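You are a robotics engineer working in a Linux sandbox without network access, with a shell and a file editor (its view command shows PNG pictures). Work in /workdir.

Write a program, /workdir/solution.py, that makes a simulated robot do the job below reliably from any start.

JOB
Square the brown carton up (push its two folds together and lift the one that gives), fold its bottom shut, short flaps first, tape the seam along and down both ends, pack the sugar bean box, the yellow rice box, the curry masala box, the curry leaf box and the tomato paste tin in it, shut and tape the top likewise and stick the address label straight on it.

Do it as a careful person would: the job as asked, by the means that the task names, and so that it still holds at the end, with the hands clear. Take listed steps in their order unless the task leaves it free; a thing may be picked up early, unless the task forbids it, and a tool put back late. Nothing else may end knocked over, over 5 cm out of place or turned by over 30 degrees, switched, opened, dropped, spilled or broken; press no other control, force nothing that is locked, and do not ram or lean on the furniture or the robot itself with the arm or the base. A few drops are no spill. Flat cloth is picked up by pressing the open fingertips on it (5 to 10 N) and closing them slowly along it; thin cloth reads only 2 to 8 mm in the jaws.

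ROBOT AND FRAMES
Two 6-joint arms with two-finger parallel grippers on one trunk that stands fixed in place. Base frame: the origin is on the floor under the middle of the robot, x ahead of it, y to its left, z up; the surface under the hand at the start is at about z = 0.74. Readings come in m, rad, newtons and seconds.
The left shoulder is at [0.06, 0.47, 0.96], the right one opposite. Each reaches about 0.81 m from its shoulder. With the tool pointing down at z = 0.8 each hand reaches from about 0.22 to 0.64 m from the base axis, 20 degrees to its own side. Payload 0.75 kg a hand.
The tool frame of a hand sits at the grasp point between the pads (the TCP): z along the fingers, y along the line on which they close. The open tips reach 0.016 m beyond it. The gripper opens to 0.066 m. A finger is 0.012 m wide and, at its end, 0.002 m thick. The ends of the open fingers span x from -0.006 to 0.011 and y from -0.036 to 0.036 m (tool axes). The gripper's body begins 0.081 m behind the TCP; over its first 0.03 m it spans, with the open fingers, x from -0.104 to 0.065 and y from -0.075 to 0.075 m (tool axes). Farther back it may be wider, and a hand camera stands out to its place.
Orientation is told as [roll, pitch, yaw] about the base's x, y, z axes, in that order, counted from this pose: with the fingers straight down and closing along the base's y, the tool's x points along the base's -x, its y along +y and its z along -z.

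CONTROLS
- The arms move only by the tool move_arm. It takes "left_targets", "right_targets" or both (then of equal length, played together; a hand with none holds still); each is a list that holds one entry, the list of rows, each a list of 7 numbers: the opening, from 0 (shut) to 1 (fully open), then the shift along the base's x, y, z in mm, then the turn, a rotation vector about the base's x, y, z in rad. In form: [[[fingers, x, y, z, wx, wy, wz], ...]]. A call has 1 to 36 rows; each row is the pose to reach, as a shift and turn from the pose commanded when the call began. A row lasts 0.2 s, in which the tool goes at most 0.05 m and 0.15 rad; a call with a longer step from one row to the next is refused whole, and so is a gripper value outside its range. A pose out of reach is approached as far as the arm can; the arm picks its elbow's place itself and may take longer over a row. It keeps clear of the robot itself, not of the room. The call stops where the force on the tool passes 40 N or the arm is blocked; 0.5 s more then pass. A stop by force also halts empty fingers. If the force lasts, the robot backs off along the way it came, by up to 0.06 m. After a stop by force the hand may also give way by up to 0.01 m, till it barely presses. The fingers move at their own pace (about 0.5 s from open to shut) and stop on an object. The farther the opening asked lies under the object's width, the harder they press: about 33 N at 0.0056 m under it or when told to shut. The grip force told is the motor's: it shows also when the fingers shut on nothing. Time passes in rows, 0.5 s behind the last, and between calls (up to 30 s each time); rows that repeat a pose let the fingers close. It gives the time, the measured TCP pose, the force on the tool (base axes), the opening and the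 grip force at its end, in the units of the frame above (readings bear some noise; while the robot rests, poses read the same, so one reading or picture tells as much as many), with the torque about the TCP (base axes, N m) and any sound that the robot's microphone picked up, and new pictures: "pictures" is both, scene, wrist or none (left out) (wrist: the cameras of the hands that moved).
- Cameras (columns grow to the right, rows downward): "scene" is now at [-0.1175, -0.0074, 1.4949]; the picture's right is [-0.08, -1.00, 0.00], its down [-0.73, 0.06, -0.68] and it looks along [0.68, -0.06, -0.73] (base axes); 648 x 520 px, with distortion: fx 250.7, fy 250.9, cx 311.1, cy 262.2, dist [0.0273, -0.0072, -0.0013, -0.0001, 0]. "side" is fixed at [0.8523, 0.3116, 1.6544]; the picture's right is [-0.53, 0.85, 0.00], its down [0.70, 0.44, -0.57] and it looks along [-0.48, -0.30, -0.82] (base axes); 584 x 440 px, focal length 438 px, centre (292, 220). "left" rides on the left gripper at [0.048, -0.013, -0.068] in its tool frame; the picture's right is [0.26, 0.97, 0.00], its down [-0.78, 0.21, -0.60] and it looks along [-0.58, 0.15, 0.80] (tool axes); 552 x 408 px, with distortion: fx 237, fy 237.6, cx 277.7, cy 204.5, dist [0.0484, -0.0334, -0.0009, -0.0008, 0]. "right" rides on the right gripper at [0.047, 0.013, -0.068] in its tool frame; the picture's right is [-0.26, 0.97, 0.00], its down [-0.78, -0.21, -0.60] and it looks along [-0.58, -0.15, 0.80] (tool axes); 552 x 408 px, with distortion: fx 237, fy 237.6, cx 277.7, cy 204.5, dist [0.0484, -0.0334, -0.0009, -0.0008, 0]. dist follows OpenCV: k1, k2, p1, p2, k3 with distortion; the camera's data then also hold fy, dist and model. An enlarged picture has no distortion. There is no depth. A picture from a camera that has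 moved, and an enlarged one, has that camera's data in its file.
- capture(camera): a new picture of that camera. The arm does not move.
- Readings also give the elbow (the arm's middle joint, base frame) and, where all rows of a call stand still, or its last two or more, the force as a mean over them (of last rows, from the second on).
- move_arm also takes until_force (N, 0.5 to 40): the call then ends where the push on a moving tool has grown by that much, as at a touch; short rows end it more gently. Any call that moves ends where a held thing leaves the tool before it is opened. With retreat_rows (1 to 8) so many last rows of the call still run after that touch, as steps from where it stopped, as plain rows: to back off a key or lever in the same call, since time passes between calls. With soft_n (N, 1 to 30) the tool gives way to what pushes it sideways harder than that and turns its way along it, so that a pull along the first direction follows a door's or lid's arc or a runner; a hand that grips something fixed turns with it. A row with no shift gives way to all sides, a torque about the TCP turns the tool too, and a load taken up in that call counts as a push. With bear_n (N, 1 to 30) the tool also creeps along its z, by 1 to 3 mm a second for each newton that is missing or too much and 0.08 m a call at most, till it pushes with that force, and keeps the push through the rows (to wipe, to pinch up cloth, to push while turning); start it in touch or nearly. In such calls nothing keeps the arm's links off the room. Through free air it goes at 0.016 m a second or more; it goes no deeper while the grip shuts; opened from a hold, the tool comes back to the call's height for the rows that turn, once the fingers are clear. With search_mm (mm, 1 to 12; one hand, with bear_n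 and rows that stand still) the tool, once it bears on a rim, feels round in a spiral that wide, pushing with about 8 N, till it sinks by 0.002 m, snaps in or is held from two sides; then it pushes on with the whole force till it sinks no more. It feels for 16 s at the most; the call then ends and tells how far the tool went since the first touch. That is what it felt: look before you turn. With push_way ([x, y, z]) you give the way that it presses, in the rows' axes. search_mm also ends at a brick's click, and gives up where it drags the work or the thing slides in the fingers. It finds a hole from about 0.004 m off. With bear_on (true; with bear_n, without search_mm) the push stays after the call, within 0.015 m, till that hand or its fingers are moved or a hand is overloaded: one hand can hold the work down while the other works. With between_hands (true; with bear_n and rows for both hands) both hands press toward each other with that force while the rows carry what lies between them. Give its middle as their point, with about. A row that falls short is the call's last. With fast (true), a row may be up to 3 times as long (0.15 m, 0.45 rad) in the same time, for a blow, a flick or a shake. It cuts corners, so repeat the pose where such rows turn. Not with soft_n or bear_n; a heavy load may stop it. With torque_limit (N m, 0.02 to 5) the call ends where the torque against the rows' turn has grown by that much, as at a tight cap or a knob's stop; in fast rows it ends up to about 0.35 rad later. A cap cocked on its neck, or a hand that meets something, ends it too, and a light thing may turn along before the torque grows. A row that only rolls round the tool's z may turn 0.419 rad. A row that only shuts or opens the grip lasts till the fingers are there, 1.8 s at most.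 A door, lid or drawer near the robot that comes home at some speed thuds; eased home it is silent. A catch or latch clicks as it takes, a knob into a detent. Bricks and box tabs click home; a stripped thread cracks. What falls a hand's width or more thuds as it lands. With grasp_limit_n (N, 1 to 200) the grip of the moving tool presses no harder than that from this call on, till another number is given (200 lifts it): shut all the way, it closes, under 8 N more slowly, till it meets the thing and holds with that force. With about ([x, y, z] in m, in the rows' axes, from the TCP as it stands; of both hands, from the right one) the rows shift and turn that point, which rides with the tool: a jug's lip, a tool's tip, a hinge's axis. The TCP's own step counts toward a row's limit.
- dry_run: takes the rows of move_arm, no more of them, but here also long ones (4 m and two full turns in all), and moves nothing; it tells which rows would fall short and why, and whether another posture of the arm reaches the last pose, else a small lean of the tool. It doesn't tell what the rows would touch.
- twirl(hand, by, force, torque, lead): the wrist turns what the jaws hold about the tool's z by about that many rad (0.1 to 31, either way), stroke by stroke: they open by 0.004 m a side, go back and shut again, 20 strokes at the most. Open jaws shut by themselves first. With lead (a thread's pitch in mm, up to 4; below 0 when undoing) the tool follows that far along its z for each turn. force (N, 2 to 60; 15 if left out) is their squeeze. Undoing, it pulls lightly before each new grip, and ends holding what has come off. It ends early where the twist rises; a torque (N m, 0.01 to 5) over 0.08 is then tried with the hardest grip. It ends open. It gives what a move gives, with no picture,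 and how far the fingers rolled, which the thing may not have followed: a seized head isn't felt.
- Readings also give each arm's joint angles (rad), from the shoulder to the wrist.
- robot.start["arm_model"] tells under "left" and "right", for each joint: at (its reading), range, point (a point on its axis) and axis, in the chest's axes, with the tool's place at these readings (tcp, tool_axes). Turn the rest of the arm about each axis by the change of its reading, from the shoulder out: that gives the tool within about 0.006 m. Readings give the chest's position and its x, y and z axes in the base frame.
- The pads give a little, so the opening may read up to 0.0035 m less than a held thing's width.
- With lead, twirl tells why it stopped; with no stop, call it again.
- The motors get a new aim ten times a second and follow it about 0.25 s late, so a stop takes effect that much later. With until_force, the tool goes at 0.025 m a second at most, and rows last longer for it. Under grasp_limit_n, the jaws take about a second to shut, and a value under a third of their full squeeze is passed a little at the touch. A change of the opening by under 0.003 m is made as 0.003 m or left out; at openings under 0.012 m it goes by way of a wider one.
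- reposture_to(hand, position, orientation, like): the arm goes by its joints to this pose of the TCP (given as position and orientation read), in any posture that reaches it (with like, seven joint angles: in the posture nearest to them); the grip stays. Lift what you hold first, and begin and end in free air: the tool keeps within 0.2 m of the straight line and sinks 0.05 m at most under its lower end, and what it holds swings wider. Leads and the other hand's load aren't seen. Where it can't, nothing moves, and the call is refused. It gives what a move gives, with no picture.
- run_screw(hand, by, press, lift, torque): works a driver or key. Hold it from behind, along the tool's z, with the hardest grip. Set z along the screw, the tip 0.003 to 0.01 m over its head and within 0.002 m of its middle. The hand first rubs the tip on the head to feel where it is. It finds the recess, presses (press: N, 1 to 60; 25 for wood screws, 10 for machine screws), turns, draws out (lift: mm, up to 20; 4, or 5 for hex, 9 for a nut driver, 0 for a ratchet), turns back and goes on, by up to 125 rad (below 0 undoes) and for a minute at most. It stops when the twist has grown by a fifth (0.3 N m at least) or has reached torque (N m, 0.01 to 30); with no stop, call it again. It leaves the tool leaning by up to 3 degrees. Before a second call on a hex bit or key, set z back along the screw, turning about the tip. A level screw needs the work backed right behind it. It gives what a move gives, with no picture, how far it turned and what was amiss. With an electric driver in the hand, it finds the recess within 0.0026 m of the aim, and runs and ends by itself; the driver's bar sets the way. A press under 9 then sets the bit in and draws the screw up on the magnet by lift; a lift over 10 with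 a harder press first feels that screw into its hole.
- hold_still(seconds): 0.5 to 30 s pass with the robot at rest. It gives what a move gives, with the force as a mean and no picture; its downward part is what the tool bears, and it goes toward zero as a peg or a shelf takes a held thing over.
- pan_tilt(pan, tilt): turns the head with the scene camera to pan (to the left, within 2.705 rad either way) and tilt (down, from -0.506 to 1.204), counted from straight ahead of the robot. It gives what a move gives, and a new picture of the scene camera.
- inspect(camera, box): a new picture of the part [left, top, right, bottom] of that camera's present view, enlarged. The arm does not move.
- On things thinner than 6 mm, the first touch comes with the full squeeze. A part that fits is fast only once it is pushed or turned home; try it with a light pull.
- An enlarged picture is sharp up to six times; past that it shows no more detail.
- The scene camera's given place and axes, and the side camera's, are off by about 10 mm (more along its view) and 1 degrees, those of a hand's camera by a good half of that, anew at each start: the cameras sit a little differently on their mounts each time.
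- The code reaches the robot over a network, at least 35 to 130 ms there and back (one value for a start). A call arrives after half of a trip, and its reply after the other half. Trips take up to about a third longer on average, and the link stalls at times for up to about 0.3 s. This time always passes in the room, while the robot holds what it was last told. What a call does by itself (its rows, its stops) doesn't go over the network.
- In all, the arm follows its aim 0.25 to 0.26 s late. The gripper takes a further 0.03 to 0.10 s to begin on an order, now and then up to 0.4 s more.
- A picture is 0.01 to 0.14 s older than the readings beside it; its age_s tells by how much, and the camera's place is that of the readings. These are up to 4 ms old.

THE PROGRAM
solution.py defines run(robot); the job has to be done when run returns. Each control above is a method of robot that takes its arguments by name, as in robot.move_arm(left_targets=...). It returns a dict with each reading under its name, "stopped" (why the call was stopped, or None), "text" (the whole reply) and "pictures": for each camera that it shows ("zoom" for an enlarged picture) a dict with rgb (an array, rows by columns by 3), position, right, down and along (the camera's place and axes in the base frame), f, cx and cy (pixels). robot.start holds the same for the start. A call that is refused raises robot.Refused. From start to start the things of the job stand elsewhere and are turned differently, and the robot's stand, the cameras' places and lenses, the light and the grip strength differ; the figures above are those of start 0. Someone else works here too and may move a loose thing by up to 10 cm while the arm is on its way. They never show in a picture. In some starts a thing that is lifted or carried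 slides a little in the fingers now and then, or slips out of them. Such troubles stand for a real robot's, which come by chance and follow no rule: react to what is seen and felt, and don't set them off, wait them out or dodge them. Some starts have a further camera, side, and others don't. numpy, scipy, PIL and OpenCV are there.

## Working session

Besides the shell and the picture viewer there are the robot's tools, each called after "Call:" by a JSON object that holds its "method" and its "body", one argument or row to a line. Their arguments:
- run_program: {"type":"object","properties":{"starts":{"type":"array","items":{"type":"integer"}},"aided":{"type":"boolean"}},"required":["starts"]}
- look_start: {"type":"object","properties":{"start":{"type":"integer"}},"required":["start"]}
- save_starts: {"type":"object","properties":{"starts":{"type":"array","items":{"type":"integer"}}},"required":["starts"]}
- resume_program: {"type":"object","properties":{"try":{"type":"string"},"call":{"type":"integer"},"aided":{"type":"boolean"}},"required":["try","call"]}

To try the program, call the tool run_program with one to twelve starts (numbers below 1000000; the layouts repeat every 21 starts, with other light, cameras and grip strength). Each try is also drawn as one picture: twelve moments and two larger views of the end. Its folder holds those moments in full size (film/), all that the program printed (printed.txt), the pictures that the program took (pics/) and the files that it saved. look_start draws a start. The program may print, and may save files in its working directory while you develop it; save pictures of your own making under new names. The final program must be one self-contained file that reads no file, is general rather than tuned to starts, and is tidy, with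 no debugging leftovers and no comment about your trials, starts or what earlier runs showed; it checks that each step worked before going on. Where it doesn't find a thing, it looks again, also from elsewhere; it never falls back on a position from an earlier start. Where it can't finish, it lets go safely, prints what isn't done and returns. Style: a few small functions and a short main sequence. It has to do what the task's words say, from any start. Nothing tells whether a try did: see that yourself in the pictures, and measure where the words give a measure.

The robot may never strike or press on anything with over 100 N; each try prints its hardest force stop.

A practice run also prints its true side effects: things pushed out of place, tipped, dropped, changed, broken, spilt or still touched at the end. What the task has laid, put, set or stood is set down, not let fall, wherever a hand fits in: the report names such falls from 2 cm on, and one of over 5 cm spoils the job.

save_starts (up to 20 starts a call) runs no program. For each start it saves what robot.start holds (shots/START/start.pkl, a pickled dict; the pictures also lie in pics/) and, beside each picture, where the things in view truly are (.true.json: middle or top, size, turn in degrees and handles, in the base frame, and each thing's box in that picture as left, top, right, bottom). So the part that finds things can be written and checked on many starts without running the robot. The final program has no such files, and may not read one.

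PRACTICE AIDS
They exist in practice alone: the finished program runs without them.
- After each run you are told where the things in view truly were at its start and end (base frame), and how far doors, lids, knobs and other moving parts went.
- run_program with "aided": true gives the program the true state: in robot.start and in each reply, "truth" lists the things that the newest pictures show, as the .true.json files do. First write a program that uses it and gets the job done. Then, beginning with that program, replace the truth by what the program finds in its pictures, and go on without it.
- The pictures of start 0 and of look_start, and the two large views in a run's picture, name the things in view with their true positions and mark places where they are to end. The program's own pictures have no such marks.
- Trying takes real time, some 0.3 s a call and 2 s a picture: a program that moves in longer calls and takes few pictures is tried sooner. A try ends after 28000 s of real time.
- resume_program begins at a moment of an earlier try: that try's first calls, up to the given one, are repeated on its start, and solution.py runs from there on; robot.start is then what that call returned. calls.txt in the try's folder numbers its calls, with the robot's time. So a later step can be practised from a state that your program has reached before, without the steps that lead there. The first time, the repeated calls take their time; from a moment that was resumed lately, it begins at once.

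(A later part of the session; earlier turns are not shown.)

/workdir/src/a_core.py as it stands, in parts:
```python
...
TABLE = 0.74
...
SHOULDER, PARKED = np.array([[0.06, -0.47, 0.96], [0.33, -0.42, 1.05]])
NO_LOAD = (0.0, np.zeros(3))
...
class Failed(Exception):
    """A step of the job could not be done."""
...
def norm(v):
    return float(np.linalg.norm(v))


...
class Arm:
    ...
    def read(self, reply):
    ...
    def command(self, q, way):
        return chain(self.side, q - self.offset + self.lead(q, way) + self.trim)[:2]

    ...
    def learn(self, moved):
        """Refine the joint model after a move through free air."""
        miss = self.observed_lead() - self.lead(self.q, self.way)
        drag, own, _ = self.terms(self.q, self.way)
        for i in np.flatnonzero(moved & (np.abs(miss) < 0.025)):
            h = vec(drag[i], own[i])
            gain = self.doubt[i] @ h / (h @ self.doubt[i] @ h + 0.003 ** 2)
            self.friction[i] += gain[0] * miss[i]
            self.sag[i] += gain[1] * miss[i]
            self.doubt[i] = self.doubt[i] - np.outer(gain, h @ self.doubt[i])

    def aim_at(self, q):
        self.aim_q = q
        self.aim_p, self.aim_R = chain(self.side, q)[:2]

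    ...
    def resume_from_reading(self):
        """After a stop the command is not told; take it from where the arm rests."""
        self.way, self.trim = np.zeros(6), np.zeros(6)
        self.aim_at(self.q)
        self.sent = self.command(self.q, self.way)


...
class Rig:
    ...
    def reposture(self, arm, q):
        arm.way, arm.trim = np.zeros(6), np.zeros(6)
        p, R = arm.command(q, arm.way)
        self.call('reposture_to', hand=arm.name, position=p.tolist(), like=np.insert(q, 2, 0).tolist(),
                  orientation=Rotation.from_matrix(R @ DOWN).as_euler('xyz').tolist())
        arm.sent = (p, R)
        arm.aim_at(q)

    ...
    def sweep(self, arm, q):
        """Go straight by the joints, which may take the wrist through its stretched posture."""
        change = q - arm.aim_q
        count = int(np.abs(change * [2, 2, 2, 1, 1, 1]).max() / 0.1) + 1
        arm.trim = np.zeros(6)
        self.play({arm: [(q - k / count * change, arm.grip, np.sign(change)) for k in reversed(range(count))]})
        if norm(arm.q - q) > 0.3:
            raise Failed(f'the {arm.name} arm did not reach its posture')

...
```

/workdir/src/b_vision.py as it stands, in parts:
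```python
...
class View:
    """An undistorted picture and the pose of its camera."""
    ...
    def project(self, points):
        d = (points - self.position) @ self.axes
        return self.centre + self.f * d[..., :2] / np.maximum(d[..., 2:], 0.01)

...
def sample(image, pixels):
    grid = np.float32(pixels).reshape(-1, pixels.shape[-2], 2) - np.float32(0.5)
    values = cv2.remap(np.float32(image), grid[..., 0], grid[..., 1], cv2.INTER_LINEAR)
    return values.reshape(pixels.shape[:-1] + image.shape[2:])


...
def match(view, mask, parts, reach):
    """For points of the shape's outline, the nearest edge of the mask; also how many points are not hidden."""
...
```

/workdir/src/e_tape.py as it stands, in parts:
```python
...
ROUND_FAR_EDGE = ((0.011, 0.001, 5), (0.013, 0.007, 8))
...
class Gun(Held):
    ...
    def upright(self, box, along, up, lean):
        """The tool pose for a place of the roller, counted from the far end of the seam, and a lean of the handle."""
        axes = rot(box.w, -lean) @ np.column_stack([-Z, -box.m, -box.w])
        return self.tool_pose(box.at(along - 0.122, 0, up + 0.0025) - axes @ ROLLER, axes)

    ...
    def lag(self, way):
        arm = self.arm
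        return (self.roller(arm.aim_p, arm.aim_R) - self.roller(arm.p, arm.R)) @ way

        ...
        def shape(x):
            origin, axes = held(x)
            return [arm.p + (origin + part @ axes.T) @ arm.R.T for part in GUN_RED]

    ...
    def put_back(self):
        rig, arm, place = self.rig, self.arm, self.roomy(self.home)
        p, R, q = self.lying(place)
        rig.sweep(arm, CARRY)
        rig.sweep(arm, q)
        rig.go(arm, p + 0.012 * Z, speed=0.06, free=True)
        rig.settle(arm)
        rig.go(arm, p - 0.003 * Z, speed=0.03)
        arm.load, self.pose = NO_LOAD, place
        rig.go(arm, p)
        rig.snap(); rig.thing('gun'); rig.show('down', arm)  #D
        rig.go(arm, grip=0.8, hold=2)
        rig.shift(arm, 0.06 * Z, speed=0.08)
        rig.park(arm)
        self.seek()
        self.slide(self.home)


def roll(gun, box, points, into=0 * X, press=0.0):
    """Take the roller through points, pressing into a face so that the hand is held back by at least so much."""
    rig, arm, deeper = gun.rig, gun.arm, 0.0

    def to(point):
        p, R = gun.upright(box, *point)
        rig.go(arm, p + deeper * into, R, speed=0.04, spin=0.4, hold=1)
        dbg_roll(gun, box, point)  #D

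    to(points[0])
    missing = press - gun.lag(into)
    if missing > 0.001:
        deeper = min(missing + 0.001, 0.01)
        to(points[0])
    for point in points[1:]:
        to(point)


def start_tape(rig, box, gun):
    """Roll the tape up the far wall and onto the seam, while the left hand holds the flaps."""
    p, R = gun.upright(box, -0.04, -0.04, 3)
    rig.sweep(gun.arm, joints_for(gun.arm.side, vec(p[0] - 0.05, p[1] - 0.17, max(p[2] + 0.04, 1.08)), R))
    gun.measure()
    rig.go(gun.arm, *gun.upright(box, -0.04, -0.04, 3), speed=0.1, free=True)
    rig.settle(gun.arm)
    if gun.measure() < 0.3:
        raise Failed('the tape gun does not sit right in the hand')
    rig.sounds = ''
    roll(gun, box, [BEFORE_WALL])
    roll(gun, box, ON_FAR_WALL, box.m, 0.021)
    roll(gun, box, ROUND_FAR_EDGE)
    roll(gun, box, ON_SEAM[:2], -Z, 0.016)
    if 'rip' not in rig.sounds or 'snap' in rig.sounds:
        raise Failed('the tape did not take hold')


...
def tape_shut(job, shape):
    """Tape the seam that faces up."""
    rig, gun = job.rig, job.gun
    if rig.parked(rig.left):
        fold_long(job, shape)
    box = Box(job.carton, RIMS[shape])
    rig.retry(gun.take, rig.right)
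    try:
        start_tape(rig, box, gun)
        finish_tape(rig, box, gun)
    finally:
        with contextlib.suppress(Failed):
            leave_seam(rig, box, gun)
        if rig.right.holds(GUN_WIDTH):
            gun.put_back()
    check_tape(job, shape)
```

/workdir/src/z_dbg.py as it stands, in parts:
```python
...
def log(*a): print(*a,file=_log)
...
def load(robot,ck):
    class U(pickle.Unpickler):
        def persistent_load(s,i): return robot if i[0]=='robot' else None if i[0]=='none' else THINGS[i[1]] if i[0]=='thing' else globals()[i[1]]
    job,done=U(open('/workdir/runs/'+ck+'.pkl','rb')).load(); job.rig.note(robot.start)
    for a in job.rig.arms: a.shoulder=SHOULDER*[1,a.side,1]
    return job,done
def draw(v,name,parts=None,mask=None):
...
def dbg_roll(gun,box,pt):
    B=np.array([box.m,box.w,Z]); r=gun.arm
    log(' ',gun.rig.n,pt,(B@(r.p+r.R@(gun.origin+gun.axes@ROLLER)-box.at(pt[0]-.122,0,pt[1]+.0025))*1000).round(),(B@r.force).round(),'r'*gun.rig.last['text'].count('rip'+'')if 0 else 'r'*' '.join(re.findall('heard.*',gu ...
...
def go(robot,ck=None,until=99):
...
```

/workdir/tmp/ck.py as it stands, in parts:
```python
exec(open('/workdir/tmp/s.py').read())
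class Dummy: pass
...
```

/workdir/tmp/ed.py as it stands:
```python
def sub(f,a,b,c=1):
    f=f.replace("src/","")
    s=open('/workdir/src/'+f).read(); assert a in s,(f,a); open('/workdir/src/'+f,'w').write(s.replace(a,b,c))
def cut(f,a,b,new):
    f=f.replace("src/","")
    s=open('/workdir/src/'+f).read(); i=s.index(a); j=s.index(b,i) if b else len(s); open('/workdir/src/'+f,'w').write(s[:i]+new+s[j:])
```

View /workdir/tmp/m.png

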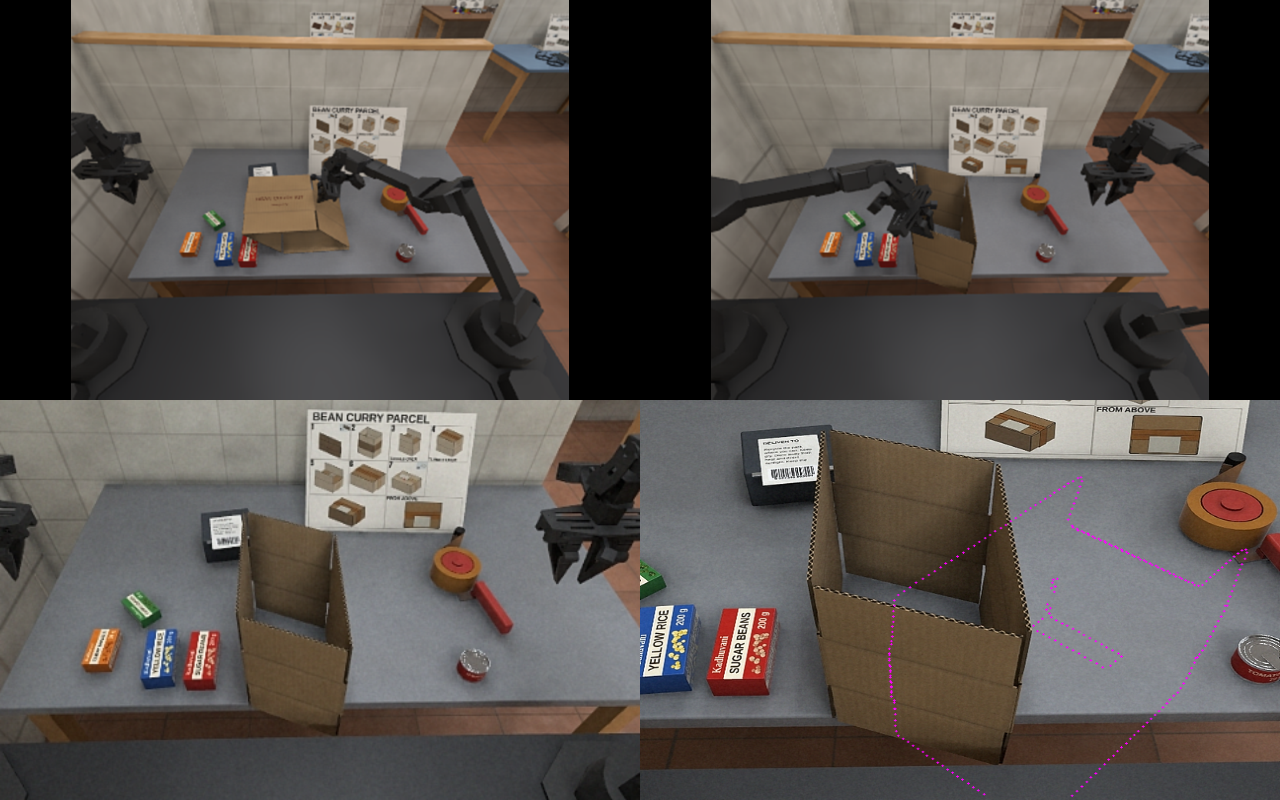

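```bash
cd /workdir; sed -n 1,175p src/b_vision.py
```

```text
# ---------------------------------------------------------------- pictures

class View:
    """An undistorted picture and the pose of its camera."""

    def __init__(self, picture):
        self.f, self.centre = picture['f'], vec(picture['cx'], picture['cy'])
        self.position = vec(*picture['position'])
        self.axes = np.column_stack([picture['right'], picture['down'], picture['along']])
        self.rgb = np.float32(picture['rgb'])
        self.size = vec(*self.rgb.shape[1::-1])
        if 'dist' in picture:
            cx, cy = self.centre - 0.5
            lens, ideal = (vec([self.f, 0, cx], [0, fy, cy], [0, 0, 1]) for fy in (picture.get('fy', self.f), self.f))
            self.rgb = cv2.undistort(self.rgb, lens, vec(*picture['dist']), None, ideal)

    def balance(self, white):
        """Hue, saturation and brightness, with the given colour as grey of brightness 1, and where the robot shows."""
        smooth = cv2.GaussianBlur(self.rgb, (0, 0), 0.8) / np.float32(white)
        self.hue, self.saturation, self.value = cv2.split(cv2.cvtColor(smooth, cv2.COLOR_RGB2HSV))
        on_stand = self.on_level(np.indices(self.value.shape[::-1]).T, STAND[-1, 2])[..., 0] < STAND[-1, 0] + 0.02
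        self.robot = (self.saturation < 0.25) & (self.value < np.where(on_stand, 0.75, 0.47))
        return self

    def placed(self, position, axes):
        view = copy.copy(self)
        view.position, view.axes = position, axes
        return view

    def project(self, points):
        d = (points - self.position) @ self.axes
        return self.centre + self.f * d[..., :2] / np.maximum(d[..., 2:], 0.01)

    def on_level(self, pixels, z):
        xy = (np.asarray(pixels, float) - self.centre) / self.f
        ray = xy @ self.axes[:, :2].T + self.axes[:, 2]
        return self.position + ray * (z - self.position[2]) / np.minimum(ray[..., 2:], -0.01)

    def scale(self, point):
        """Pixels to the metre at a point."""
        return self.f / max((point - self.position) @ self.axes[:, 2], 0.03)

    def shows(self, pixels, border=3):
        return ((pixels > border) & (pixels < self.size - border)).all(-1)

    def colour(self, hue, within, saturation, most=1.0, value=0.2):
        return ((np.abs(wrap(self.hue - hue, 360)) < within) & (self.saturation > saturation)
                & (self.saturation <= most) & (self.value > value))


def sample(image, pixels):
    grid = np.float32(pixels).reshape(-1, pixels.shape[-2], 2) - np.float32(0.5)
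    values = cv2.remap(np.float32(image), grid[..., 0], grid[..., 1], cv2.INTER_LINEAR)
    return values.reshape(pixels.shape[:-1] + image.shape[2:])


def table_grid(step):
    x, y = np.meshgrid(np.arange(0.1, 0.76, step), np.arange(-0.7, 0.7, step), indexing='ij')
    return np.stack([x, y, np.full_like(x, TABLE)], -1)


def table_colour(views):
    grid = table_grid(0.01)[20:52, 20:125].reshape(-1, 3)
    c = np.concatenate([sample(v.rgb, v.project(grid))[v.shows(v.project(grid))] for v in views]) + 1
    grey = c[np.ptp(c, axis=1) < 0.3 * c.max(1)]
    return np.median(grey[grey.max(1) >= np.percentile(grey.max(1), 30)], 0)


def morph(mask, operation, pixels):
    size = 2 * max(int(round(pixels / 2)), 1) + 1
    return cv2.morphologyEx(np.uint8(mask), operation, cv2.getStructuringElement(cv2.MORPH_ELLIPSE, (size, size)))


def blobs(mask):
    """Outlines of the mask's patches, the largest first."""
    found = cv2.findContours(np.uint8(mask), cv2.RETR_EXTERNAL, cv2.CHAIN_APPROX_NONE)[0]
    return sorted(found, key=cv2.contourArea, reverse=True)


def hull(pixels):
    return cv2.convexHull(np.float32(pixels).clip(-9999, 9999))[:, 0]


def painted(view, parts):
    mask = np.zeros(view.rgb.shape[:2], np.uint8)
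    for part in parts:
        cv2.fillConvexPoly(mask, np.int32(16 * hull(view.project(part)) - 8), 1, shift=4)
    return mask


def outline(view, parts):
    """Points on the outline of a shape made of convex parts, as weights of its corners, and their outward normals."""
    pixels = view.project(np.concatenate(parts))
    edges, first = [], 0
    for part in parts:
        ring = first + cv2.convexHull(np.float32(pixels[first:first + len(part)]), returnPoints=False).ravel()
        edges += zip(ring, np.roll(ring, -1))
        first += len(part)
    step = np.clip(np.ptp(pixels, axis=0).max() / 50, 1.5, 7)
    weights, normals = [], []
    for i, j in edges:
        d = pixels[j] - pixels[i]
        count = min(int(round(norm(d) / step)), 200)
        for t in (np.arange(count) + 0.5) / max(count, 1):
            weights.append(np.bincount([i, j], [1 - t, t], len(pixels)))
            normals.append(unit([d[1], -d[0]]))
    weights, normals = np.reshape(weights, (-1, len(pixels))), np.reshape(normals, (-1, 2))
    at = view.project(weights @ np.concatenate(parts))
    free = view.shows(at) & (sample(painted(view, parts), at + 3 * normals) < 0.1)
    return weights[free], normals[free]


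def match(view, mask, parts, reach):
    """For points of the shape's outline, the nearest edge of the mask; also how many points are not hidden."""
    weights, normals = outline(view, parts)
    if len(weights) == 0:
        return weights, normals, normals, 0
    corners = np.concatenate(parts)
    at = view.project(weights @ corners)
    span = max(int(reach * view.scale(corners.mean(0))), 3)
    steps = np.arange(-span, span + 1.0)
    line = at[:, None] + steps[:, None] * normals[:, None]
    inside = sample(mask, line) > 0.5
    hidden = (sample(morph(view.robot, cv2.MORPH_DILATE, 6), line) > 0) | ~view.shows(line)
    cost = np.where(inside[:, :-1] & ~inside[:, 1:] & ~hidden[:, 1:], np.abs(steps[:-1] + 0.5), np.inf)
    i = np.flatnonzero(np.isfinite(cost.min(1)))
    if len(i) == 0:
        return weights[i], normals[i], normals[i], np.sum(~hidden[:, span])
    edge = line[i, cost.argmin(1)[i]]
    near = np.arange(-2.5, 4)
    change = (np.diff(sample(view.rgb, edge[:, None] + near[:, None] * normals[i, None]), axis=1) ** 2).sum(2) + 1
    edge = edge + normals[i] * (change @ (near[:-1] + 0.5) / change.sum(1))[:, None]
    return weights[i], normals[i], edge, np.sum(~hidden[:, span])


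def fit(views, masks, shape, guess, spread, reaches=(0.03, 0.015, 0.008, 0.004), place=None):
    """Numbers for which the shape's outline lies on the edges of the masks, and the share of it that does.

    With place, the numbers also set the cameras' poses."""
    x = guess = vec(*guess)
    seen = place or (lambda _: views)

    def misses(x):
        corners = np.concatenate(shape(x))
        return np.concatenate([((v.project(weights @ corners) - edge) * normals).sum(1) / s
                               for v, s, (weights, normals, edge, _) in zip(seen(x), scales, matches)])

    for reach in reaches:
        scales = [v.scale(np.concatenate(shape(x)).mean(0)) for v in seen(x)]
        matches = [match(v, mask, shape(x), reach) for v, mask in zip(seen(x), masks)]
        for _ in range(4):
            miss = misses(x)
            slope = np.column_stack([(misses(x + 1e-3 * d) - miss) / 1e-3 for d in np.diag(spread)])
            weight = 1 / (1 + (miss / (reach / 4)) ** 2) / (reach / 2) ** 2
            x = x - spread * np.linalg.solve(slope.T * weight @ slope + np.eye(len(x)),
                                             slope.T * weight @ miss + (x - guess) / spread)
    return x, np.sum(np.abs(misses(x)) < reaches[-1] / 2) / max(sum(m[3] for m in matches), 30)


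def agreement(view, mask, parts):
    """How much more of the mask lies just inside the shape's outline than just outside it."""
    model, scale, seen = painted(view, parts), view.scale(np.concatenate(parts).mean(0)), ~view.robot
    cv2.drawContours(model, blobs(model), -1, 1, cv2.FILLED)
    inside, outside = ((morph(model, way, 0.04 * scale) != morph(model, way, 0.008 * scale)) & seen
                       for way in (cv2.MORPH_ERODE, cv2.MORPH_DILATE))
    return mask[inside].sum() / (inside.sum() + 1) - mask[outside].sum() / (outside.sum() + 1)


# ---------------------------------------------------------------- shapes

def block(xs, ys, zs):
    return vec(*[(x, y, z) for x in xs for y in ys for z in zs])
```

```bash
cd /workdir; cat > tmp/edge.py <<'E'
exec(open('/workdir/tmp/s.py').read())
ims=[];names=[]
for n in sorted(int(d) for d in os.listdir('shots')):
    s=pickle.load(open(f'shots/{n}/start.pkl','rb')); v=View(s['pictures']['scene'])
    xs=np.arange(.75,.12,-.003); ys=np.arange(.55,-.55,-.003)
    P=np.stack([*np.meshgrid(xs,ys,indexing='ij'),np.full((len(xs),len(ys)),TABLE)],-1)
    im=np.clip(sample(v.rgb,v.project(P))*1.3,0,255).astype(np.uint8)[...,::-1].copy()
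    for x in (.2,.25,.3): im[int((.75-x)/.003),::4]=(0,255,0)
    ims.append(im); names.append(n)
H,W=ims[0].shape[:2]
for im,n in zip(ims,names): cv2.putText(im,str(n),(3,14),0,.5,(0,255,255),1)
while len(ims)%4: ims.append(ims[0]*0)
cv2.imwrite('tmp/m.png',np.vstack([np.hstack(ims[i:i+4]) for i in range(0,len(ims),4)]))
E
python3 tmp/edge.py
```

```text
(no output)
```

View /workdir/tmp/m.png

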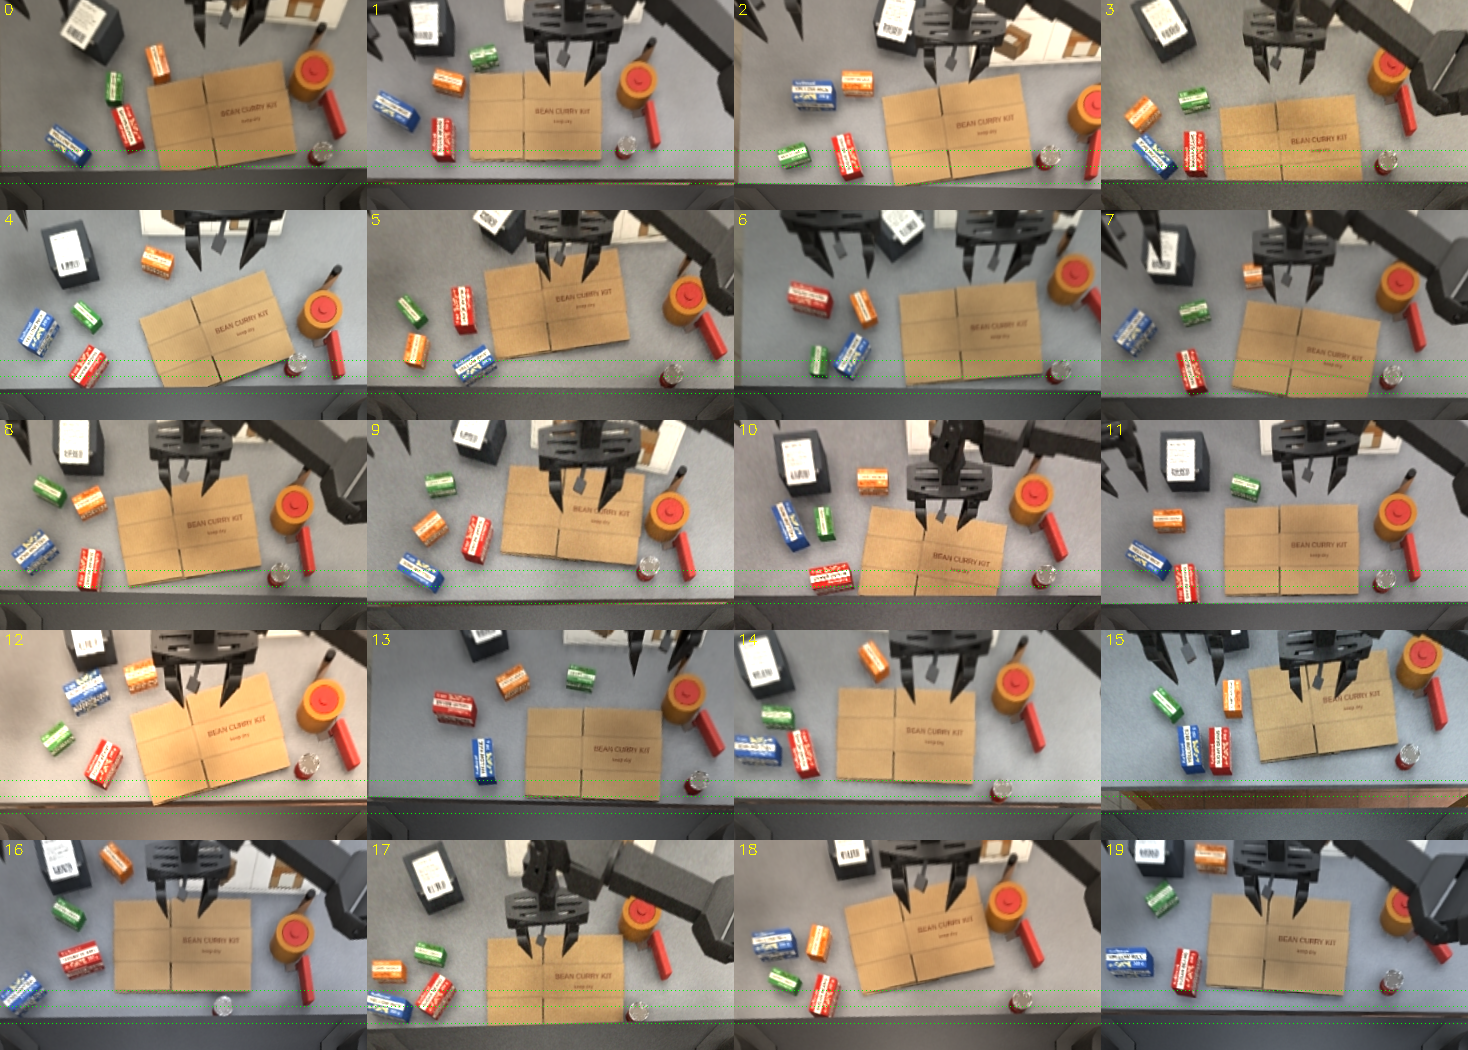

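```bash
cd /workdir; cat tmp/ed.py; python3 - <<'E'
import re,glob,numpy as np
M={}
for f in glob.glob('/workdir/runs/07[489]*/log.txt')+glob.glob('/workdir/runs/080_start3[45]/log.txt'):
    if 'DONE' not in open(f).read() and '080' not in f: continue
    for l in open(f):
        m=re.match(r'  \d+ (\(.*?\)) \[(.*?)\]',l)
        if m: M.setdefault(m[1],[]).append(np.linalg.norm([float(a) for a in m[2].split()]))
print({k:int(max(v)) for k,v in M.items() if max(v)>24})
E
for r in 080_start39 074_start11; do echo == $r; n=$(grep -n "left the\|TROUBLE.*slipped\|thud" runs/$r/log.txt | head -1 | cut -d: -f1); grep -n "thud\|TROUBLE\|STOP\|tape gun\|FAILED" runs/$r/log.txt | cut -c1-190 | head -24; done
```

```text
def sub(f,a,b,c=1):
    f=f.replace("src/","")
    s=open('/workdir/src/'+f).read(); assert a in s,(f,a); open('/workdir/src/'+f,'w').write(s.replace(a,b,c))
def cut(f,a,b,new):
    f=f.replace("src/","")
    s=open('/workdir/src/'+f).read(); i=s.index(a); j=s.index(b,i) if b else len(s); open('/workdir/src/'+f,'w').write(s[:i]+new+s[j:])
{}
== 080_start39
73:[212]  STOP stopped in row 7 (right hand): the held thing left the tool; the commanded pose is now the measured one
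74:[212] TROUBLE stopped in row 7 (right hand): the held thing left the tool; the commanded pose is now the measured one take:1402 sweep:362
95:[253]  STOP stopped in row 8 (right hand): the arm was blocked; the commanded pose is now the measured one
97:[262]  STOP stopped in row 3 (right hand): the force on the tool passed its limit at 40 N (the readings are from after the stop); the commande
98:[262] TROUBLE stopped in row 3 (right hand): the force on the tool passed its limit at 40 N (the readings are from after the tape_shut:1540 put_back:1432
135:[326]  STOP stopped in row 22 (right hand): the arm was blocked; the commanded pose is now the measured one
136:[326] TROUBLE stopped in row 22 (right hand): the arm was blocked; the commanded pose is now the measured one tape_shut:1540 put_back:1428 sweep:362
140:[328]  text: ['heard: thud']
151:[352] TROUBLE the tape gun has been moved take:1398
157:[368] TROUBLE the tape gun has been moved take:1398
161:[383]  STOP stopped in row 4 (right hand): the force on the tool passed its limit at 40 N (the readings are from after the stop); the commande
162:[383] TROUBLE stopped in row 4 (right hand): the force on the tool passed its limit at 40 N (the readings are from after the take:1394
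166:[384] TROUBLE stopped in row 4 (right hand): the force on the tool passed its limit at 40 N (the readings are from after the tape_shut:1532
170:FAILED shutting and taping the bottom stopped in row 4 (right hand): the force on the tool passed its limit at 40 N (the readings are from after the stop); the commanded pose is now the 
== 074_start11
127:[269] TROUBLE the yellow rice box was not where it had been seen put_in:1708 pick:1646
216:[439] TROUBLE the tape tore tape_shut:1437 finish_tape:1395
259:[505]  STOP stopped in row 17 (right hand): the held thing left the tool; the commanded pose is now the measured one
260:[505] TROUBLE stopped in row 17 (right hand): the held thing left the tool; the commanded pose is now the measured one tape_shut:1442 put_back:1343 sweep:362
273:[553]  STOP stopped in row 4 (right hand): the force on the tool passed its limit at 47 N (the readings are from after the stop); the commande
274:[553] TROUBLE stopped in row 4 (right hand): the force on the tool passed its limit at 47 N (the readings are from after the take:1309
284:[579] TROUBLE a pose was out of reach take:1309
289:[594]  STOP stopped in row 5 (right hand): the force on the tool passed its limit at 40 N (the readings are from after the stop); the commande
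291:[594] TROUBLE stopped in row 5 (right hand): the force on the tool passed its limit at 40 N (the readings are from after the take:1302 slide:1277
295:[595] TROUBLE stopped in row 5 (right hand): the force on the tool passed its limit at 40 N (the readings are from after the tape_shut:1434
299:FAILED taping the top stopped in row 5 (right hand): the force on the tool passed its limit at 40 N (the readings are from after the stop); the commanded pose is now the measured one
```

```bash
cd /workdir; grep -n "^JOINT_LIMITS" src/a_core.py | cut -c1-60; grep -n "ROUND_FAR_EDGE" src/e_tape.py; sed -n 66,104p runs/080_start39/log.txt | grep -v "^  [0-9]" | cut -c1-190; echo; sed -n 256,275p runs/074_start11/log.txt | cut -c1-190
```

```text
18:JOINT_LIMITS = np.array([[-1.2, 1.7], [-1.81, 1.22], [0.0
10:ROUND_FAR_EDGE = ((0.011, 0.001, 5), (0.013, 0.007, 8))
169:    roll(gun, box, ROUND_FAR_EDGE)
[191]  r p[ 0.346 -0.079  0.949] dp[2 2 8] dR[ 1.2 -0.8 -0.3] f[2 3 8] w0.0 q[0.9 0.1 1.9 0.5 0.4 2.4]
see upturned [ 0.3627 -0.0364] [157.7  91.8  51. ] 0.92 
[196]  fbf=50 ftf=1 kbf=50 kw=92 lbf=89 rbf=89 rw=88 ([0.329, -0.115, 0.876], -22.0, 90)
[200] hold l p[ 0.284 -0.008  0.943] dp[ 0 -4 15] dR[-1.5 -1.1  0. ] f[-1 -3 21] w0.0653 q[ 1.2  0.5  1.3 -0.2  1.1 -2.2]
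gun at hand [ 0.4052 -0.3403  0.3667] [ 0.4051 -0.3398  0.3619] 1.0
[206] gun [[0.485, -0.291, 0.769], 22.0, 0]
[210] pinch r p[ 0.444 -0.323  0.764] dp[1 2 1] dR[ 0.2 -0.4  0.4] f[-4 -1  3] w0.0224 q[ 0.3  0.5  2.4 -0.2 -0.5 -2.9]
[212]  STOP stopped in row 7 (right hand): the held thing left the tool; the commanded pose is now the measured one
[212] TROUBLE stopped in row 7 (right hand): the held thing left the tool; the commanded pose is now the measured one take:1402 sweep:362
[212]  l p[ 0.284 -0.008  0.943] dp[ 0 -4 15] dR[-1.7 -1.5 -0.2] f[-1  0  7] w0.0653 q[ 1.2  0.5  1.3 -0.3  1.1 -2.2]
[212]  r p[ 0.461 -0.363  0.915] dp[0 0 0] dR[0. 0. 0.] f[ 0  1 -1] w0.0 q[ 0.3 -0.   2.4 -0.2 -0.  -2.7]
[213]  fbf=88 kbf=90 kw=92 lbf=90 ltf=0 lw=88 rbf=90 ([0.329, -0.116, 0.876], -22.0, 90)
gun at hand [ 0.3813 -0.3694  0.1715] [ 0.3811 -0.3685  0.1646] 1.0
[225] gun [[0.47, -0.336, 0.769], 11.0, 0]
[229] pinch r p[ 0.421 -0.364  0.762] dp[ 0 -1 -1] dR[-0.3  0.4 -0.1] f[-2  0  1] w0.0218 q[ 0.4  0.5  2.5 -2.9  0.6 -0.1]
gun [7.1 1.3 3. ] [-0.1 -1.3 -0. ] 0.35
gun [-0.5  0.  -0.9] [-0.1  0.6 -0.1] 0.59
[253]  STOP stopped in row 8 (right hand): the arm was blocked; the commanded pose is now the measured one
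[256]  text: ['heard: snap']
[262]  STOP stopped in row 3 (right hand): the force on the tool passed its limit at 40 N (the readings are from after the stop); the commande
[262] TROUBLE stopped in row 3 (right hand): the force on the tool passed its limit at 40 N (the readings are from after the tape_shut:1540 put_back:1432
[262]  l p[0.332 0.42  1.048] dp[ 2  0 -2] dR[-0.1  0.4  0.3] f[-1  0 -1] w0.0657 q[ 0.2 -0.3  1.9  0.   1.5  0.2]
[262]  r p[ 0.417 -0.365  0.76 ] dp[0 0 0] dR[0. 0. 0.] f[ 0  1 12] w0.0218 q[ 0.4  0.5  2.6 -2.9  0.8 -0. ]
[263]  fbf=52 ftf=1 kbf=53 kw=91 rbf=89 rtf=0 rw=89 ([0.324, -0.075, 0.876], 1.0, 90)
see upturned [0.3574 0.0109] [180.3  96.6  11.6] 0.8 (0, 0, 0.07)
[270]  fbf=52 ftf=1 kbf=53 ktf=1 kw=91 lbf=88 rbf=89 ([0.324, -0.075, 0.876], 1.0, 90)
[277] held fbf=85 ftf=2 kbf=89 ktf=1 kw=91 lbf=90 rbf=90 rw=89 ([0.324, -0.075, 0.876], 1.0, 90)

  499 (0.238, -0.058, 32) [12.  5.  6.] [ 7.  6. -2.] 
  500 (0.29, -0.045, 35) [-0. -2. -2.] [-3. -6. -4.] 
  501 (0.31, 0.03, 50) [-0. -1. -2.] [-4. -7. -4.] 
[505]  STOP stopped in row 17 (right hand): the held thing left the tool; the commanded pose is now the measured one
[505] TROUBLE stopped in row 17 (right hand): the held thing left the tool; the commanded pose is now the measured one tape_shut:1442 put_back:1343 sweep:362
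[505]  l p[0.333 0.419 1.049] dp[ 3 -1 -1] dR[-0.1  0.2  0.1] f[0 1 2] w0.0658 q[ 0.2 -0.3  1.9  0.   1.5  0.2]
[505]  r p[ 0.409 -0.399  1.042] dp[0 0 0] dR[0. 0. 0.] f[2 0 1] w0.0 q[ 0.2 -0.5  2.3 -0.   0.5 -2.6]
[506]  fbf=90 ftf=90 ktf=90 lbf=90 ltf=90 lw=89 ([0.36, -0.12, 0.792], 158.0, 90)
see closing [ 0.3855 -0.0405] [158.8  90.3  85.4] 0.95 
[510]  ftf=90 ltf=90 ([0.36, -0.12, 0.792], 158.0, 90)
[517] held fbf=90 ftf=90 kbf=90 ktf=90 kw=91 ltf=90 rbf=90 rtf=90 ([0.36, -0.12, 0.792], 158.0, 90)
[517]  l p[ 0.404 -0.     0.858] dp[ 2 -3  1] dR[-0.9  0.1  0.4] f[1 0 8] w0.0 q[0.7 0.8 1.2 0.8 1.  1.6]
[517]  r p[ 0.369 -0.083  0.858] dp[1 0 0] dR[-0.1 -0.1 -0.3] f[0 0 3] w0.0 q[0.8 0.4 2.  0.9 0.3 1.9]
see closing [ 0.3856 -0.0405] [158.7  91.4  85.4] 0.95 
[522]  ftf=90 ltf=90 ([0.36, -0.12, 0.792], 158.0, 90)
[526] hold l p[ 0.309 -0.013  0.861] dp[ 2 -3 16] dR[-1.2 -0.9 -0. ] f[-5  4 22] w0.0655 q[ 1.2  0.6  1.4 -0.3  0.9 -2.2]
[544] pinch r p[ 0.309 -0.338  0.768] dp[ 1  0 -1] dR[-0.3  0.1  0. ] f[-3 -1  0] w0.0217 q[ 0.5  0.3  2.4 -0.   0.5 -2.7]
[553]  STOP stopped in row 4 (right hand): the force on the tool passed its limit at 47 N (the readings are from after the stop); the commande
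[553] TROUBLE stopped in row 4 (right hand): the force on the tool passed its limit at 47 N (the readings are from after the take:1309
[553]  l p[ 0.309 -0.013  0.861] dp[ 2 -4 16] dR[-1.5 -1.2  0. ] f[-1  2  4] w0.0661 q[ 1.2  0.6  1.4 -0.3  0.9 -2.2]
```

```bash
cd /workdir; sed -n 175,359p src/b_vision.py
```

```text
def drum(x, y, radius, zs):
    return vec(*[vec(x, y, z) + radius * heading(a) for a in np.arange(24) * np.pi / 12 for z in zs])


def lattice(*spans, step=0.013):
    return block(*[np.linspace(a, b, int((b - a) / step) + 2) for a, b in spans])


def on_table(parts, pose):
    """The parts of a shape at a pose (x, y, yaw) on the table."""
    return [part @ about_z(pose[2]).T + vec(pose[0], pose[1], TABLE) for part in parts]


def solid(size, pose, floor=0.0):
    return on_table([block((-size[0] / 2, size[0] / 2), (-size[1] / 2, size[1] / 2), (floor, floor + size[2]))], pose)[0]


def card_mask(view):
    return morph(view.colour(33, 11, 0.24, 0.58, 0.3), cv2.MORPH_CLOSE, view.f / 45)


STAND = block((-0.3, 0.17), (-0.7, 0.7), (0.6, 0.83))
LENGTH, WIDTH, WALL, FLAP, CARD = 0.24, 0.17, 0.10, 0.085, 0.0035
LYING, STANDING, ON_END = np.column_stack([X, Z, -Y]), np.eye(3), np.column_stack([Z, Y, -X])
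OPEN, SHUT = np.zeros(4), np.full(4, np.pi / 2)


def carton(pose, stance, walls=np.pi / 2, upper=OPEN, lower=OPEN):
    """The carton's twelve panels; the flaps' angles go round from the end that its yaw points to."""
    a, b = LENGTH / 2 * X, WIDTH / 2 * heading(walls)
    corners = [a - b, a + b, b - a, -a - b, a - b]
    parts = []
    for k, (p, q) in enumerate(zip(corners, corners[1:])):
        along, half = unit(q - p), norm(q - p) / 2
        out = vec(along[1], -along[0], 0)
        parts.append((p + q) / 2 + block((-half, half), (0, CARD), (-WALL / 2, WALL / 2)) @ [along, out, Z])
        for up, angle in ((Z, upper[k]), (-Z, lower[k])):
            c, s = np.cos(angle), np.sin(angle)
            flap = block((0.003 - half, half - 0.003), (0, CARD), (0, FLAP)) @ [along, c * out + s * up, c * up - s * out]
            parts.append((p + q) / 2 + up * (0.0512 if k % 2 else 0.048) + flap)
    parts = np.array(parts) @ stance.T
    return on_table(parts - parts[..., 2].min() * Z, pose)


def flat(x):
    return carton(x, LYING, np.radians(2))


def tube(x):
    return carton(x, LYING)


def upturned(x):
    """Standing on its top flaps; x[3] is the angle of the short bottom flaps, x[4] that of the long ones."""
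    return carton(x, STANDING, upper=x[[3, 4, 3, 4]])


def on_end(x):
    return carton(x, ON_END, upper=SHUT)


def opened(x):
    """Upright and open; x[3] and x[4] are the angles of the long top flaps."""
    return carton(x, STANDING, upper=vec(0, x[3], 0, x[4]), lower=SHUT)


def closing(x):
    """Upright; x[3] is the angle of the short top flaps, x[4] that of the long ones."""
    return carton(x, STANDING, upper=x[[3, 4, 3, 4]], lower=SHUT)


def find_flat(view):
    """Pose of the flat carton: the best place for its rectangle on a plan of the table."""
    grid = table_grid(0.005)
    plan = sample(card_mask(view), view.project(grid))
    x, y = np.meshgrid(*[np.arange(-52, 53) * 0.005] * 2, indexing='ij')
    best = (0,)
    for yaw in np.radians(np.arange(-180, 0, 3)):
        c, s = heading(yaw)[:2]
        cover = cv2.filter2D(plan, -1, np.float32((np.abs(c * x + s * y) < 0.206) & (np.abs(c * y - s * x) < 0.136)),
                             borderType=cv2.BORDER_CONSTANT)
        best = max(best, (cover.max(), *grid.reshape(-1, 3)[cover.argmax(), :2], yaw))
    return vec(*best[1:])


class Thing:
    """A loose thing, known by its size and main colour."""

    def __init__(self, name, size, colour, bridge=0.026):
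        self.name, self.size, self.colour, self.bridge = name, vec(*size), colour, bridge
        self.round = size[0] == size[1]

    def shape(self, pose, view, floor=0.0):
        """The coloured part: a whole box, or the side of a tin that faces the camera."""
        length, width, height = self.size
        if not self.round:
            return [solid(self.size, pose, floor)]
        to = view.position[:2] - pose[:2]
        angles = np.linspace(-0.95, 0.95, 9) * np.arccos(min(width / 2 / norm(to), 0.9))
        return on_table([vec(*[0.49 * width * heading(a) + (floor + z) * Z for a in pair for z in (0.003, height - 0.003)])
                         for pair in zip(angles, angles[1:])], (*pose[:2], np.arctan2(to[1], to[0])))

    def mask(self, view, at):
        scale = view.scale(at)
        return morph(morph(view.colour(*self.colour), cv2.MORPH_CLOSE, self.bridge * scale), cv2.MORPH_OPEN, 0.002 * scale)

    def track(self, view, pose, floor=0.0):
        """Its pose (x, y, yaw) if it lies about where it is expected, else None."""
        mask, expected = self.mask(view, vec(*pose[:2], TABLE + floor)), painted(view, self.shape(pose, view, floor))
        if not self.round:
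            patches = [cv2.fillConvexPoly(np.zeros_like(mask), np.int32(hull(blob)), 1) for blob in blobs(mask)[:12]]
            mask = max(patches, key=lambda patch: np.sum(patch & expected), default=mask)
        pose, support = fit([view], [mask], lambda x: self.shape(x, view, floor), pose, vec(0.02, 0.02, 0.3), (0.012, 0.008, 0.005))
        self.dbg = support  #D
        return pose if support > 0.45 else None

    def has_top(self, view, pose):
        """Whether its top shows where it should: the bare lid of a tin, or a box's white stripe."""
        length, width, height = self.size
        pixels = view.project(on_table([lattice((-0.35 * length, 0.35 * length), (-0.35 * width, 0.35 * width),
                                                (height, height), step=0.004)], pose)[0])
        bare = (sample(view.saturation, pixels) < 0.3) & view.shows(pixels)
        return bare.mean() > 0.9 if self.round else np.mean(bare & (sample(view.value, pixels) > 1)) > 0.1

    def candidates(self, view, near, within, floor=0.0):
        """Poses of the patches of its colour that have its outline, the likeliest first."""
        near = vec(*near[:2], TABLE + floor + self.size[2] / 2)
        found = []
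        for blob in blobs(self.mask(view, near))[:12]:
            ring = hull(blob + 0.5)
            middle = view.on_level((ring.min(0) + ring.max(0)) / 2, near[2])
            if not 0.1 < middle[0] < 0.76 or norm(middle - near) > within or not view.shows(ring, 1).all():
                continue
            likeness = []
            for yaw in np.radians(np.arange(0, 10 if self.round else 180, 10)):
                model = hull(view.project(np.concatenate(self.shape(vec(*middle[:2], yaw), view, floor))))
                shift = (ring.min(0) + ring.max(0) - model.min(0) - model.max(0)) / 2
                common = cv2.intersectConvexConvex(ring, model + shift)[0]
                likeness.append((common / (cv2.contourArea(ring) + cv2.contourArea(model) - common),
                                 *view.on_level(view.project(middle) + shift, near[2])[:2], yaw))
            found.append(max(likeness))
        poses = (self.track(view, vec(*pose), floor) for score, *pose in sorted(found, reverse=True)
                 if score > (0.45 if self.round else 0.6))
        return (pose for pose in poses if pose is not None)

    def find(self, view, near):
        """Its pose on the table, or None."""
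        return next((pose for pose in self.candidates(view, near, 0.35) if self.has_top(view, pose)), None)


RED = (2, 11, 0.4)
SUGAR = Thing('sugar bean box', (0.11, 0.056, 0.042), RED)
RICE = Thing('yellow rice box', (0.11, 0.056, 0.042), (220, 28, 0.2))
MASALA = Thing('curry masala box', (0.085, 0.05, 0.03), (24, 11, 0.62))
LEAF = Thing('curry leaf box', (0.08, 0.046, 0.028), (110, 38, 0.22))
TIN = Thing('tomato paste tin', (0.054, 0.054, 0.038), RED, bridge=0.012)
GOODS = (SUGAR, RICE, MASALA, LEAF, TIN)
HANDLE = Thing('tape gun', (0.128, 0.019, 0.03), RED, bridge=0)
GUN_LEVEL = 0.029
GUN_RED = [block((-0.064, 0.064), (-0.0093, 0.0093), (-0.0147, 0.0147)), drum(0.124, 0.027, 0.0372, (0.024,))]
LABEL = Thing('address label', (0.114, 0.076, 0.001), (0, 181, -1, 0.25, 1.3), bridge=0.012)
FEEDER_TOP = 0.0745


def track_gun(view, pose):
    """Pose of the lying tape gun near a guess, and the share of its red parts' outline that is found."""
    parts = [part + GUN_LEVEL * Z for part in GUN_RED]
    return fit([view], [view.colour(*RED)], lambda x: on_table(parts, x), pose, vec(0.02, 0.02, 0.2), (0.02, 0.01, 0.005, 0.004))


def find_gun(view, near):
    """Pose of the lying tape gun, from its handle and the hub of its roll, or None."""
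    for handle in HANDLE.candidates(view, near, 0.35, GUN_LEVEL - 0.015):
        pose, support = max((track_gun(view, handle + vec(0, 0, about)) for about in (0, np.pi)), key=lambda f: f[1])
        if support > 0.5:
            return vec(*pose[:2], wrap(pose[2]))
    return None


def find_label(view, near):
    """Pose of the label on its feeder, heading away from its free end, or None."""
    pose = next(LABEL.candidates(view, near, 0.3, FEEDER_TOP), None)
    return None if pose is None else vec(*pose[:2], wrap(pose[2], np.pi))
```

```bash
cd /workdir; cat > tmp/e1.py <<'E'
exec(open('/workdir/tmp/ed.py').read())
sub('a_core.py','[[-1.2, 1.7],','[[-1.2, 2.0],')
sub('a_core.py','''        """Refine the joint model after a move through free air."""
''','''        """Refine the joint model after a move through free air; after a stop, refine the guess of the command instead."""
        if self.adrift:
            self.sent = self.command(self.q, self.way)
            return
''')
sub('a_core.py','''        self.way, self.trim = np.zeros(6), np.zeros(6)
        self.aim_at(self.q)
''','''        self.way, self.trim, self.adrift = np.zeros(6), np.zeros(6), True
        self.aim_at(self.q)
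''')
sub('a_core.py','''        arm.sent = (p, R)
        arm.aim_at(q)''','''        arm.sent, arm.adrift = (p, R), False
        arm.aim_at(q)''')
sub('a_core.py','''        if norm(arm.q - q) > 0.3:
''','''        arm.learn(np.zeros(6, bool))
        if norm(arm.q - q) > 0.6:
''')
sub('e_tape.py','''ROUND_FAR_EDGE = ((0.011, 0.001, 5), (0.013, 0.007, 8))
''','''AT_FAR_EDGE = (0.011, 0.001, 5)
''')
cut('e_tape.py','def roll(gun','def start_tape','''def roll(gun, box, points, into=0 * X, press=0.0):
    """Take the roller through points, pressing into a face so that the hand is held back by at least so much."""
    rig, arm, deeper = gun.rig, gun.arm, 0.0

    def to(point):
        p, R = gun.upright(box, *point)
        rig.go(arm, p + deeper * into, R, speed=0.04, spin=0.4, hold=1)
        dbg_roll(gun, box, point)  #D
        if norm(gun.lag(np.eye(3))) > 0.04:
            raise Failed('the roller is stuck')

    to(points[0])
    missing = press - gun.lag(into)
    if missing > 0.018:
        raise Failed('the roller does not bear on the carton')
    if missing > 0.001:
        deeper = min(missing + 0.001, 0.01)
        to(points[0])
    for point in points[1:]:
        to(point)


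def climb_edge(gun, box):
    """Roll round the far edge; the soft arm may hang low, so go higher until the roller is over it."""
    roll(gun, box, [AT_FAR_EDGE])
    for up in (0.007, 0.012, 0.017, 0.022):
        roll(gun, box, [(0.013, up, 8)])
        if up - gun.lag(Z) > 0.007 and gun.lag(box.m) < 0.006:
            return
    raise Failed('the roller did not get over the edge')


''')
sub('e_tape.py','    roll(gun, box, ROUND_FAR_EDGE)\n','    climb_edge(gun, box)\n')
sub('e_tape.py','''        rig.go(arm, p - 0.003 * Z, speed=0.03)
        arm.load, self.pose = NO_LOAD, place
''','''        with contextlib.suppress(Failed):
            rig.go(arm, p - 0.003 * Z, speed=0.03)
        arm.load, self.pose = NO_LOAD, place
''')
sub('z_dbg.py',"    for a in job.rig.arms: a.shoulder=SHOULDER*[1,a.side,1]\n","    for a in job.rig.arms: a.shoulder=SHOULDER*[1,a.side,1]; a.adrift=getattr(a,'adrift',False)\n")
E
python3 tmp/e1.py && grep -n "adrift" src/a_core.py; python3 - <<'E'
import re,glob,numpy as np
M={}
for f in glob.glob('/workdir/runs/07[6789]*/log.txt')+glob.glob('/workdir/runs/080_start3[45]/log.txt'):
    for l in open(f):
        m=re.match(r'  \d+ (\(.*?\)) \[(.*?)\]',l)
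        if m: M.setdefault(m[1],[]).append(np.linalg.norm([float(a) for a in m[2].split()]))
print({k:int(max(v)) for k,v in M.items() if max(v)>20})
import cv2
p=sorted(glob.glob('/workdir/runs/074_start11/pics/*_zoom.json'))
import json
ims=[]
for f in p[-9:]: ims.append(cv2.resize(cv2.imread(f[:-5]+'.png'),(432,346)))
cv2.imwrite('/workdir/tmp/m.png',np.vstack([np.hstack(ims[i:i+3]) for i in (0,3,6)])); print([f[-13:] for f in p[-9:]])
E
```

```text
213:        if self.adrift:
238:        self.way, self.trim, self.adrift = np.zeros(6), np.zeros(6), True
310:        arm.sent, arm.adrift = (p, R), False
{'(0.014, -0.046, 3.0)': 21, '(0.014, -0.012, 3.0)': 21, '(0.016, -0.046, 3)': 23, '(0.016, -0.012, 3)': 23, '(0.02, -0.011, 10)': 21, '(0.08, -0.011, 10)': 22, '(0.16, -0.011, 15)': 22, '(0.24, -0.011, 25)': 21, '(0.016, -0.04, 3)': 21}
['585_zoom.json', '586_zoom.json', '587_zoom.json', '588_zoom.json', '589_zoom.json', '601_zoom.json', '612_zoom.json', '623_zoom.json', '639_zoom.json']
```

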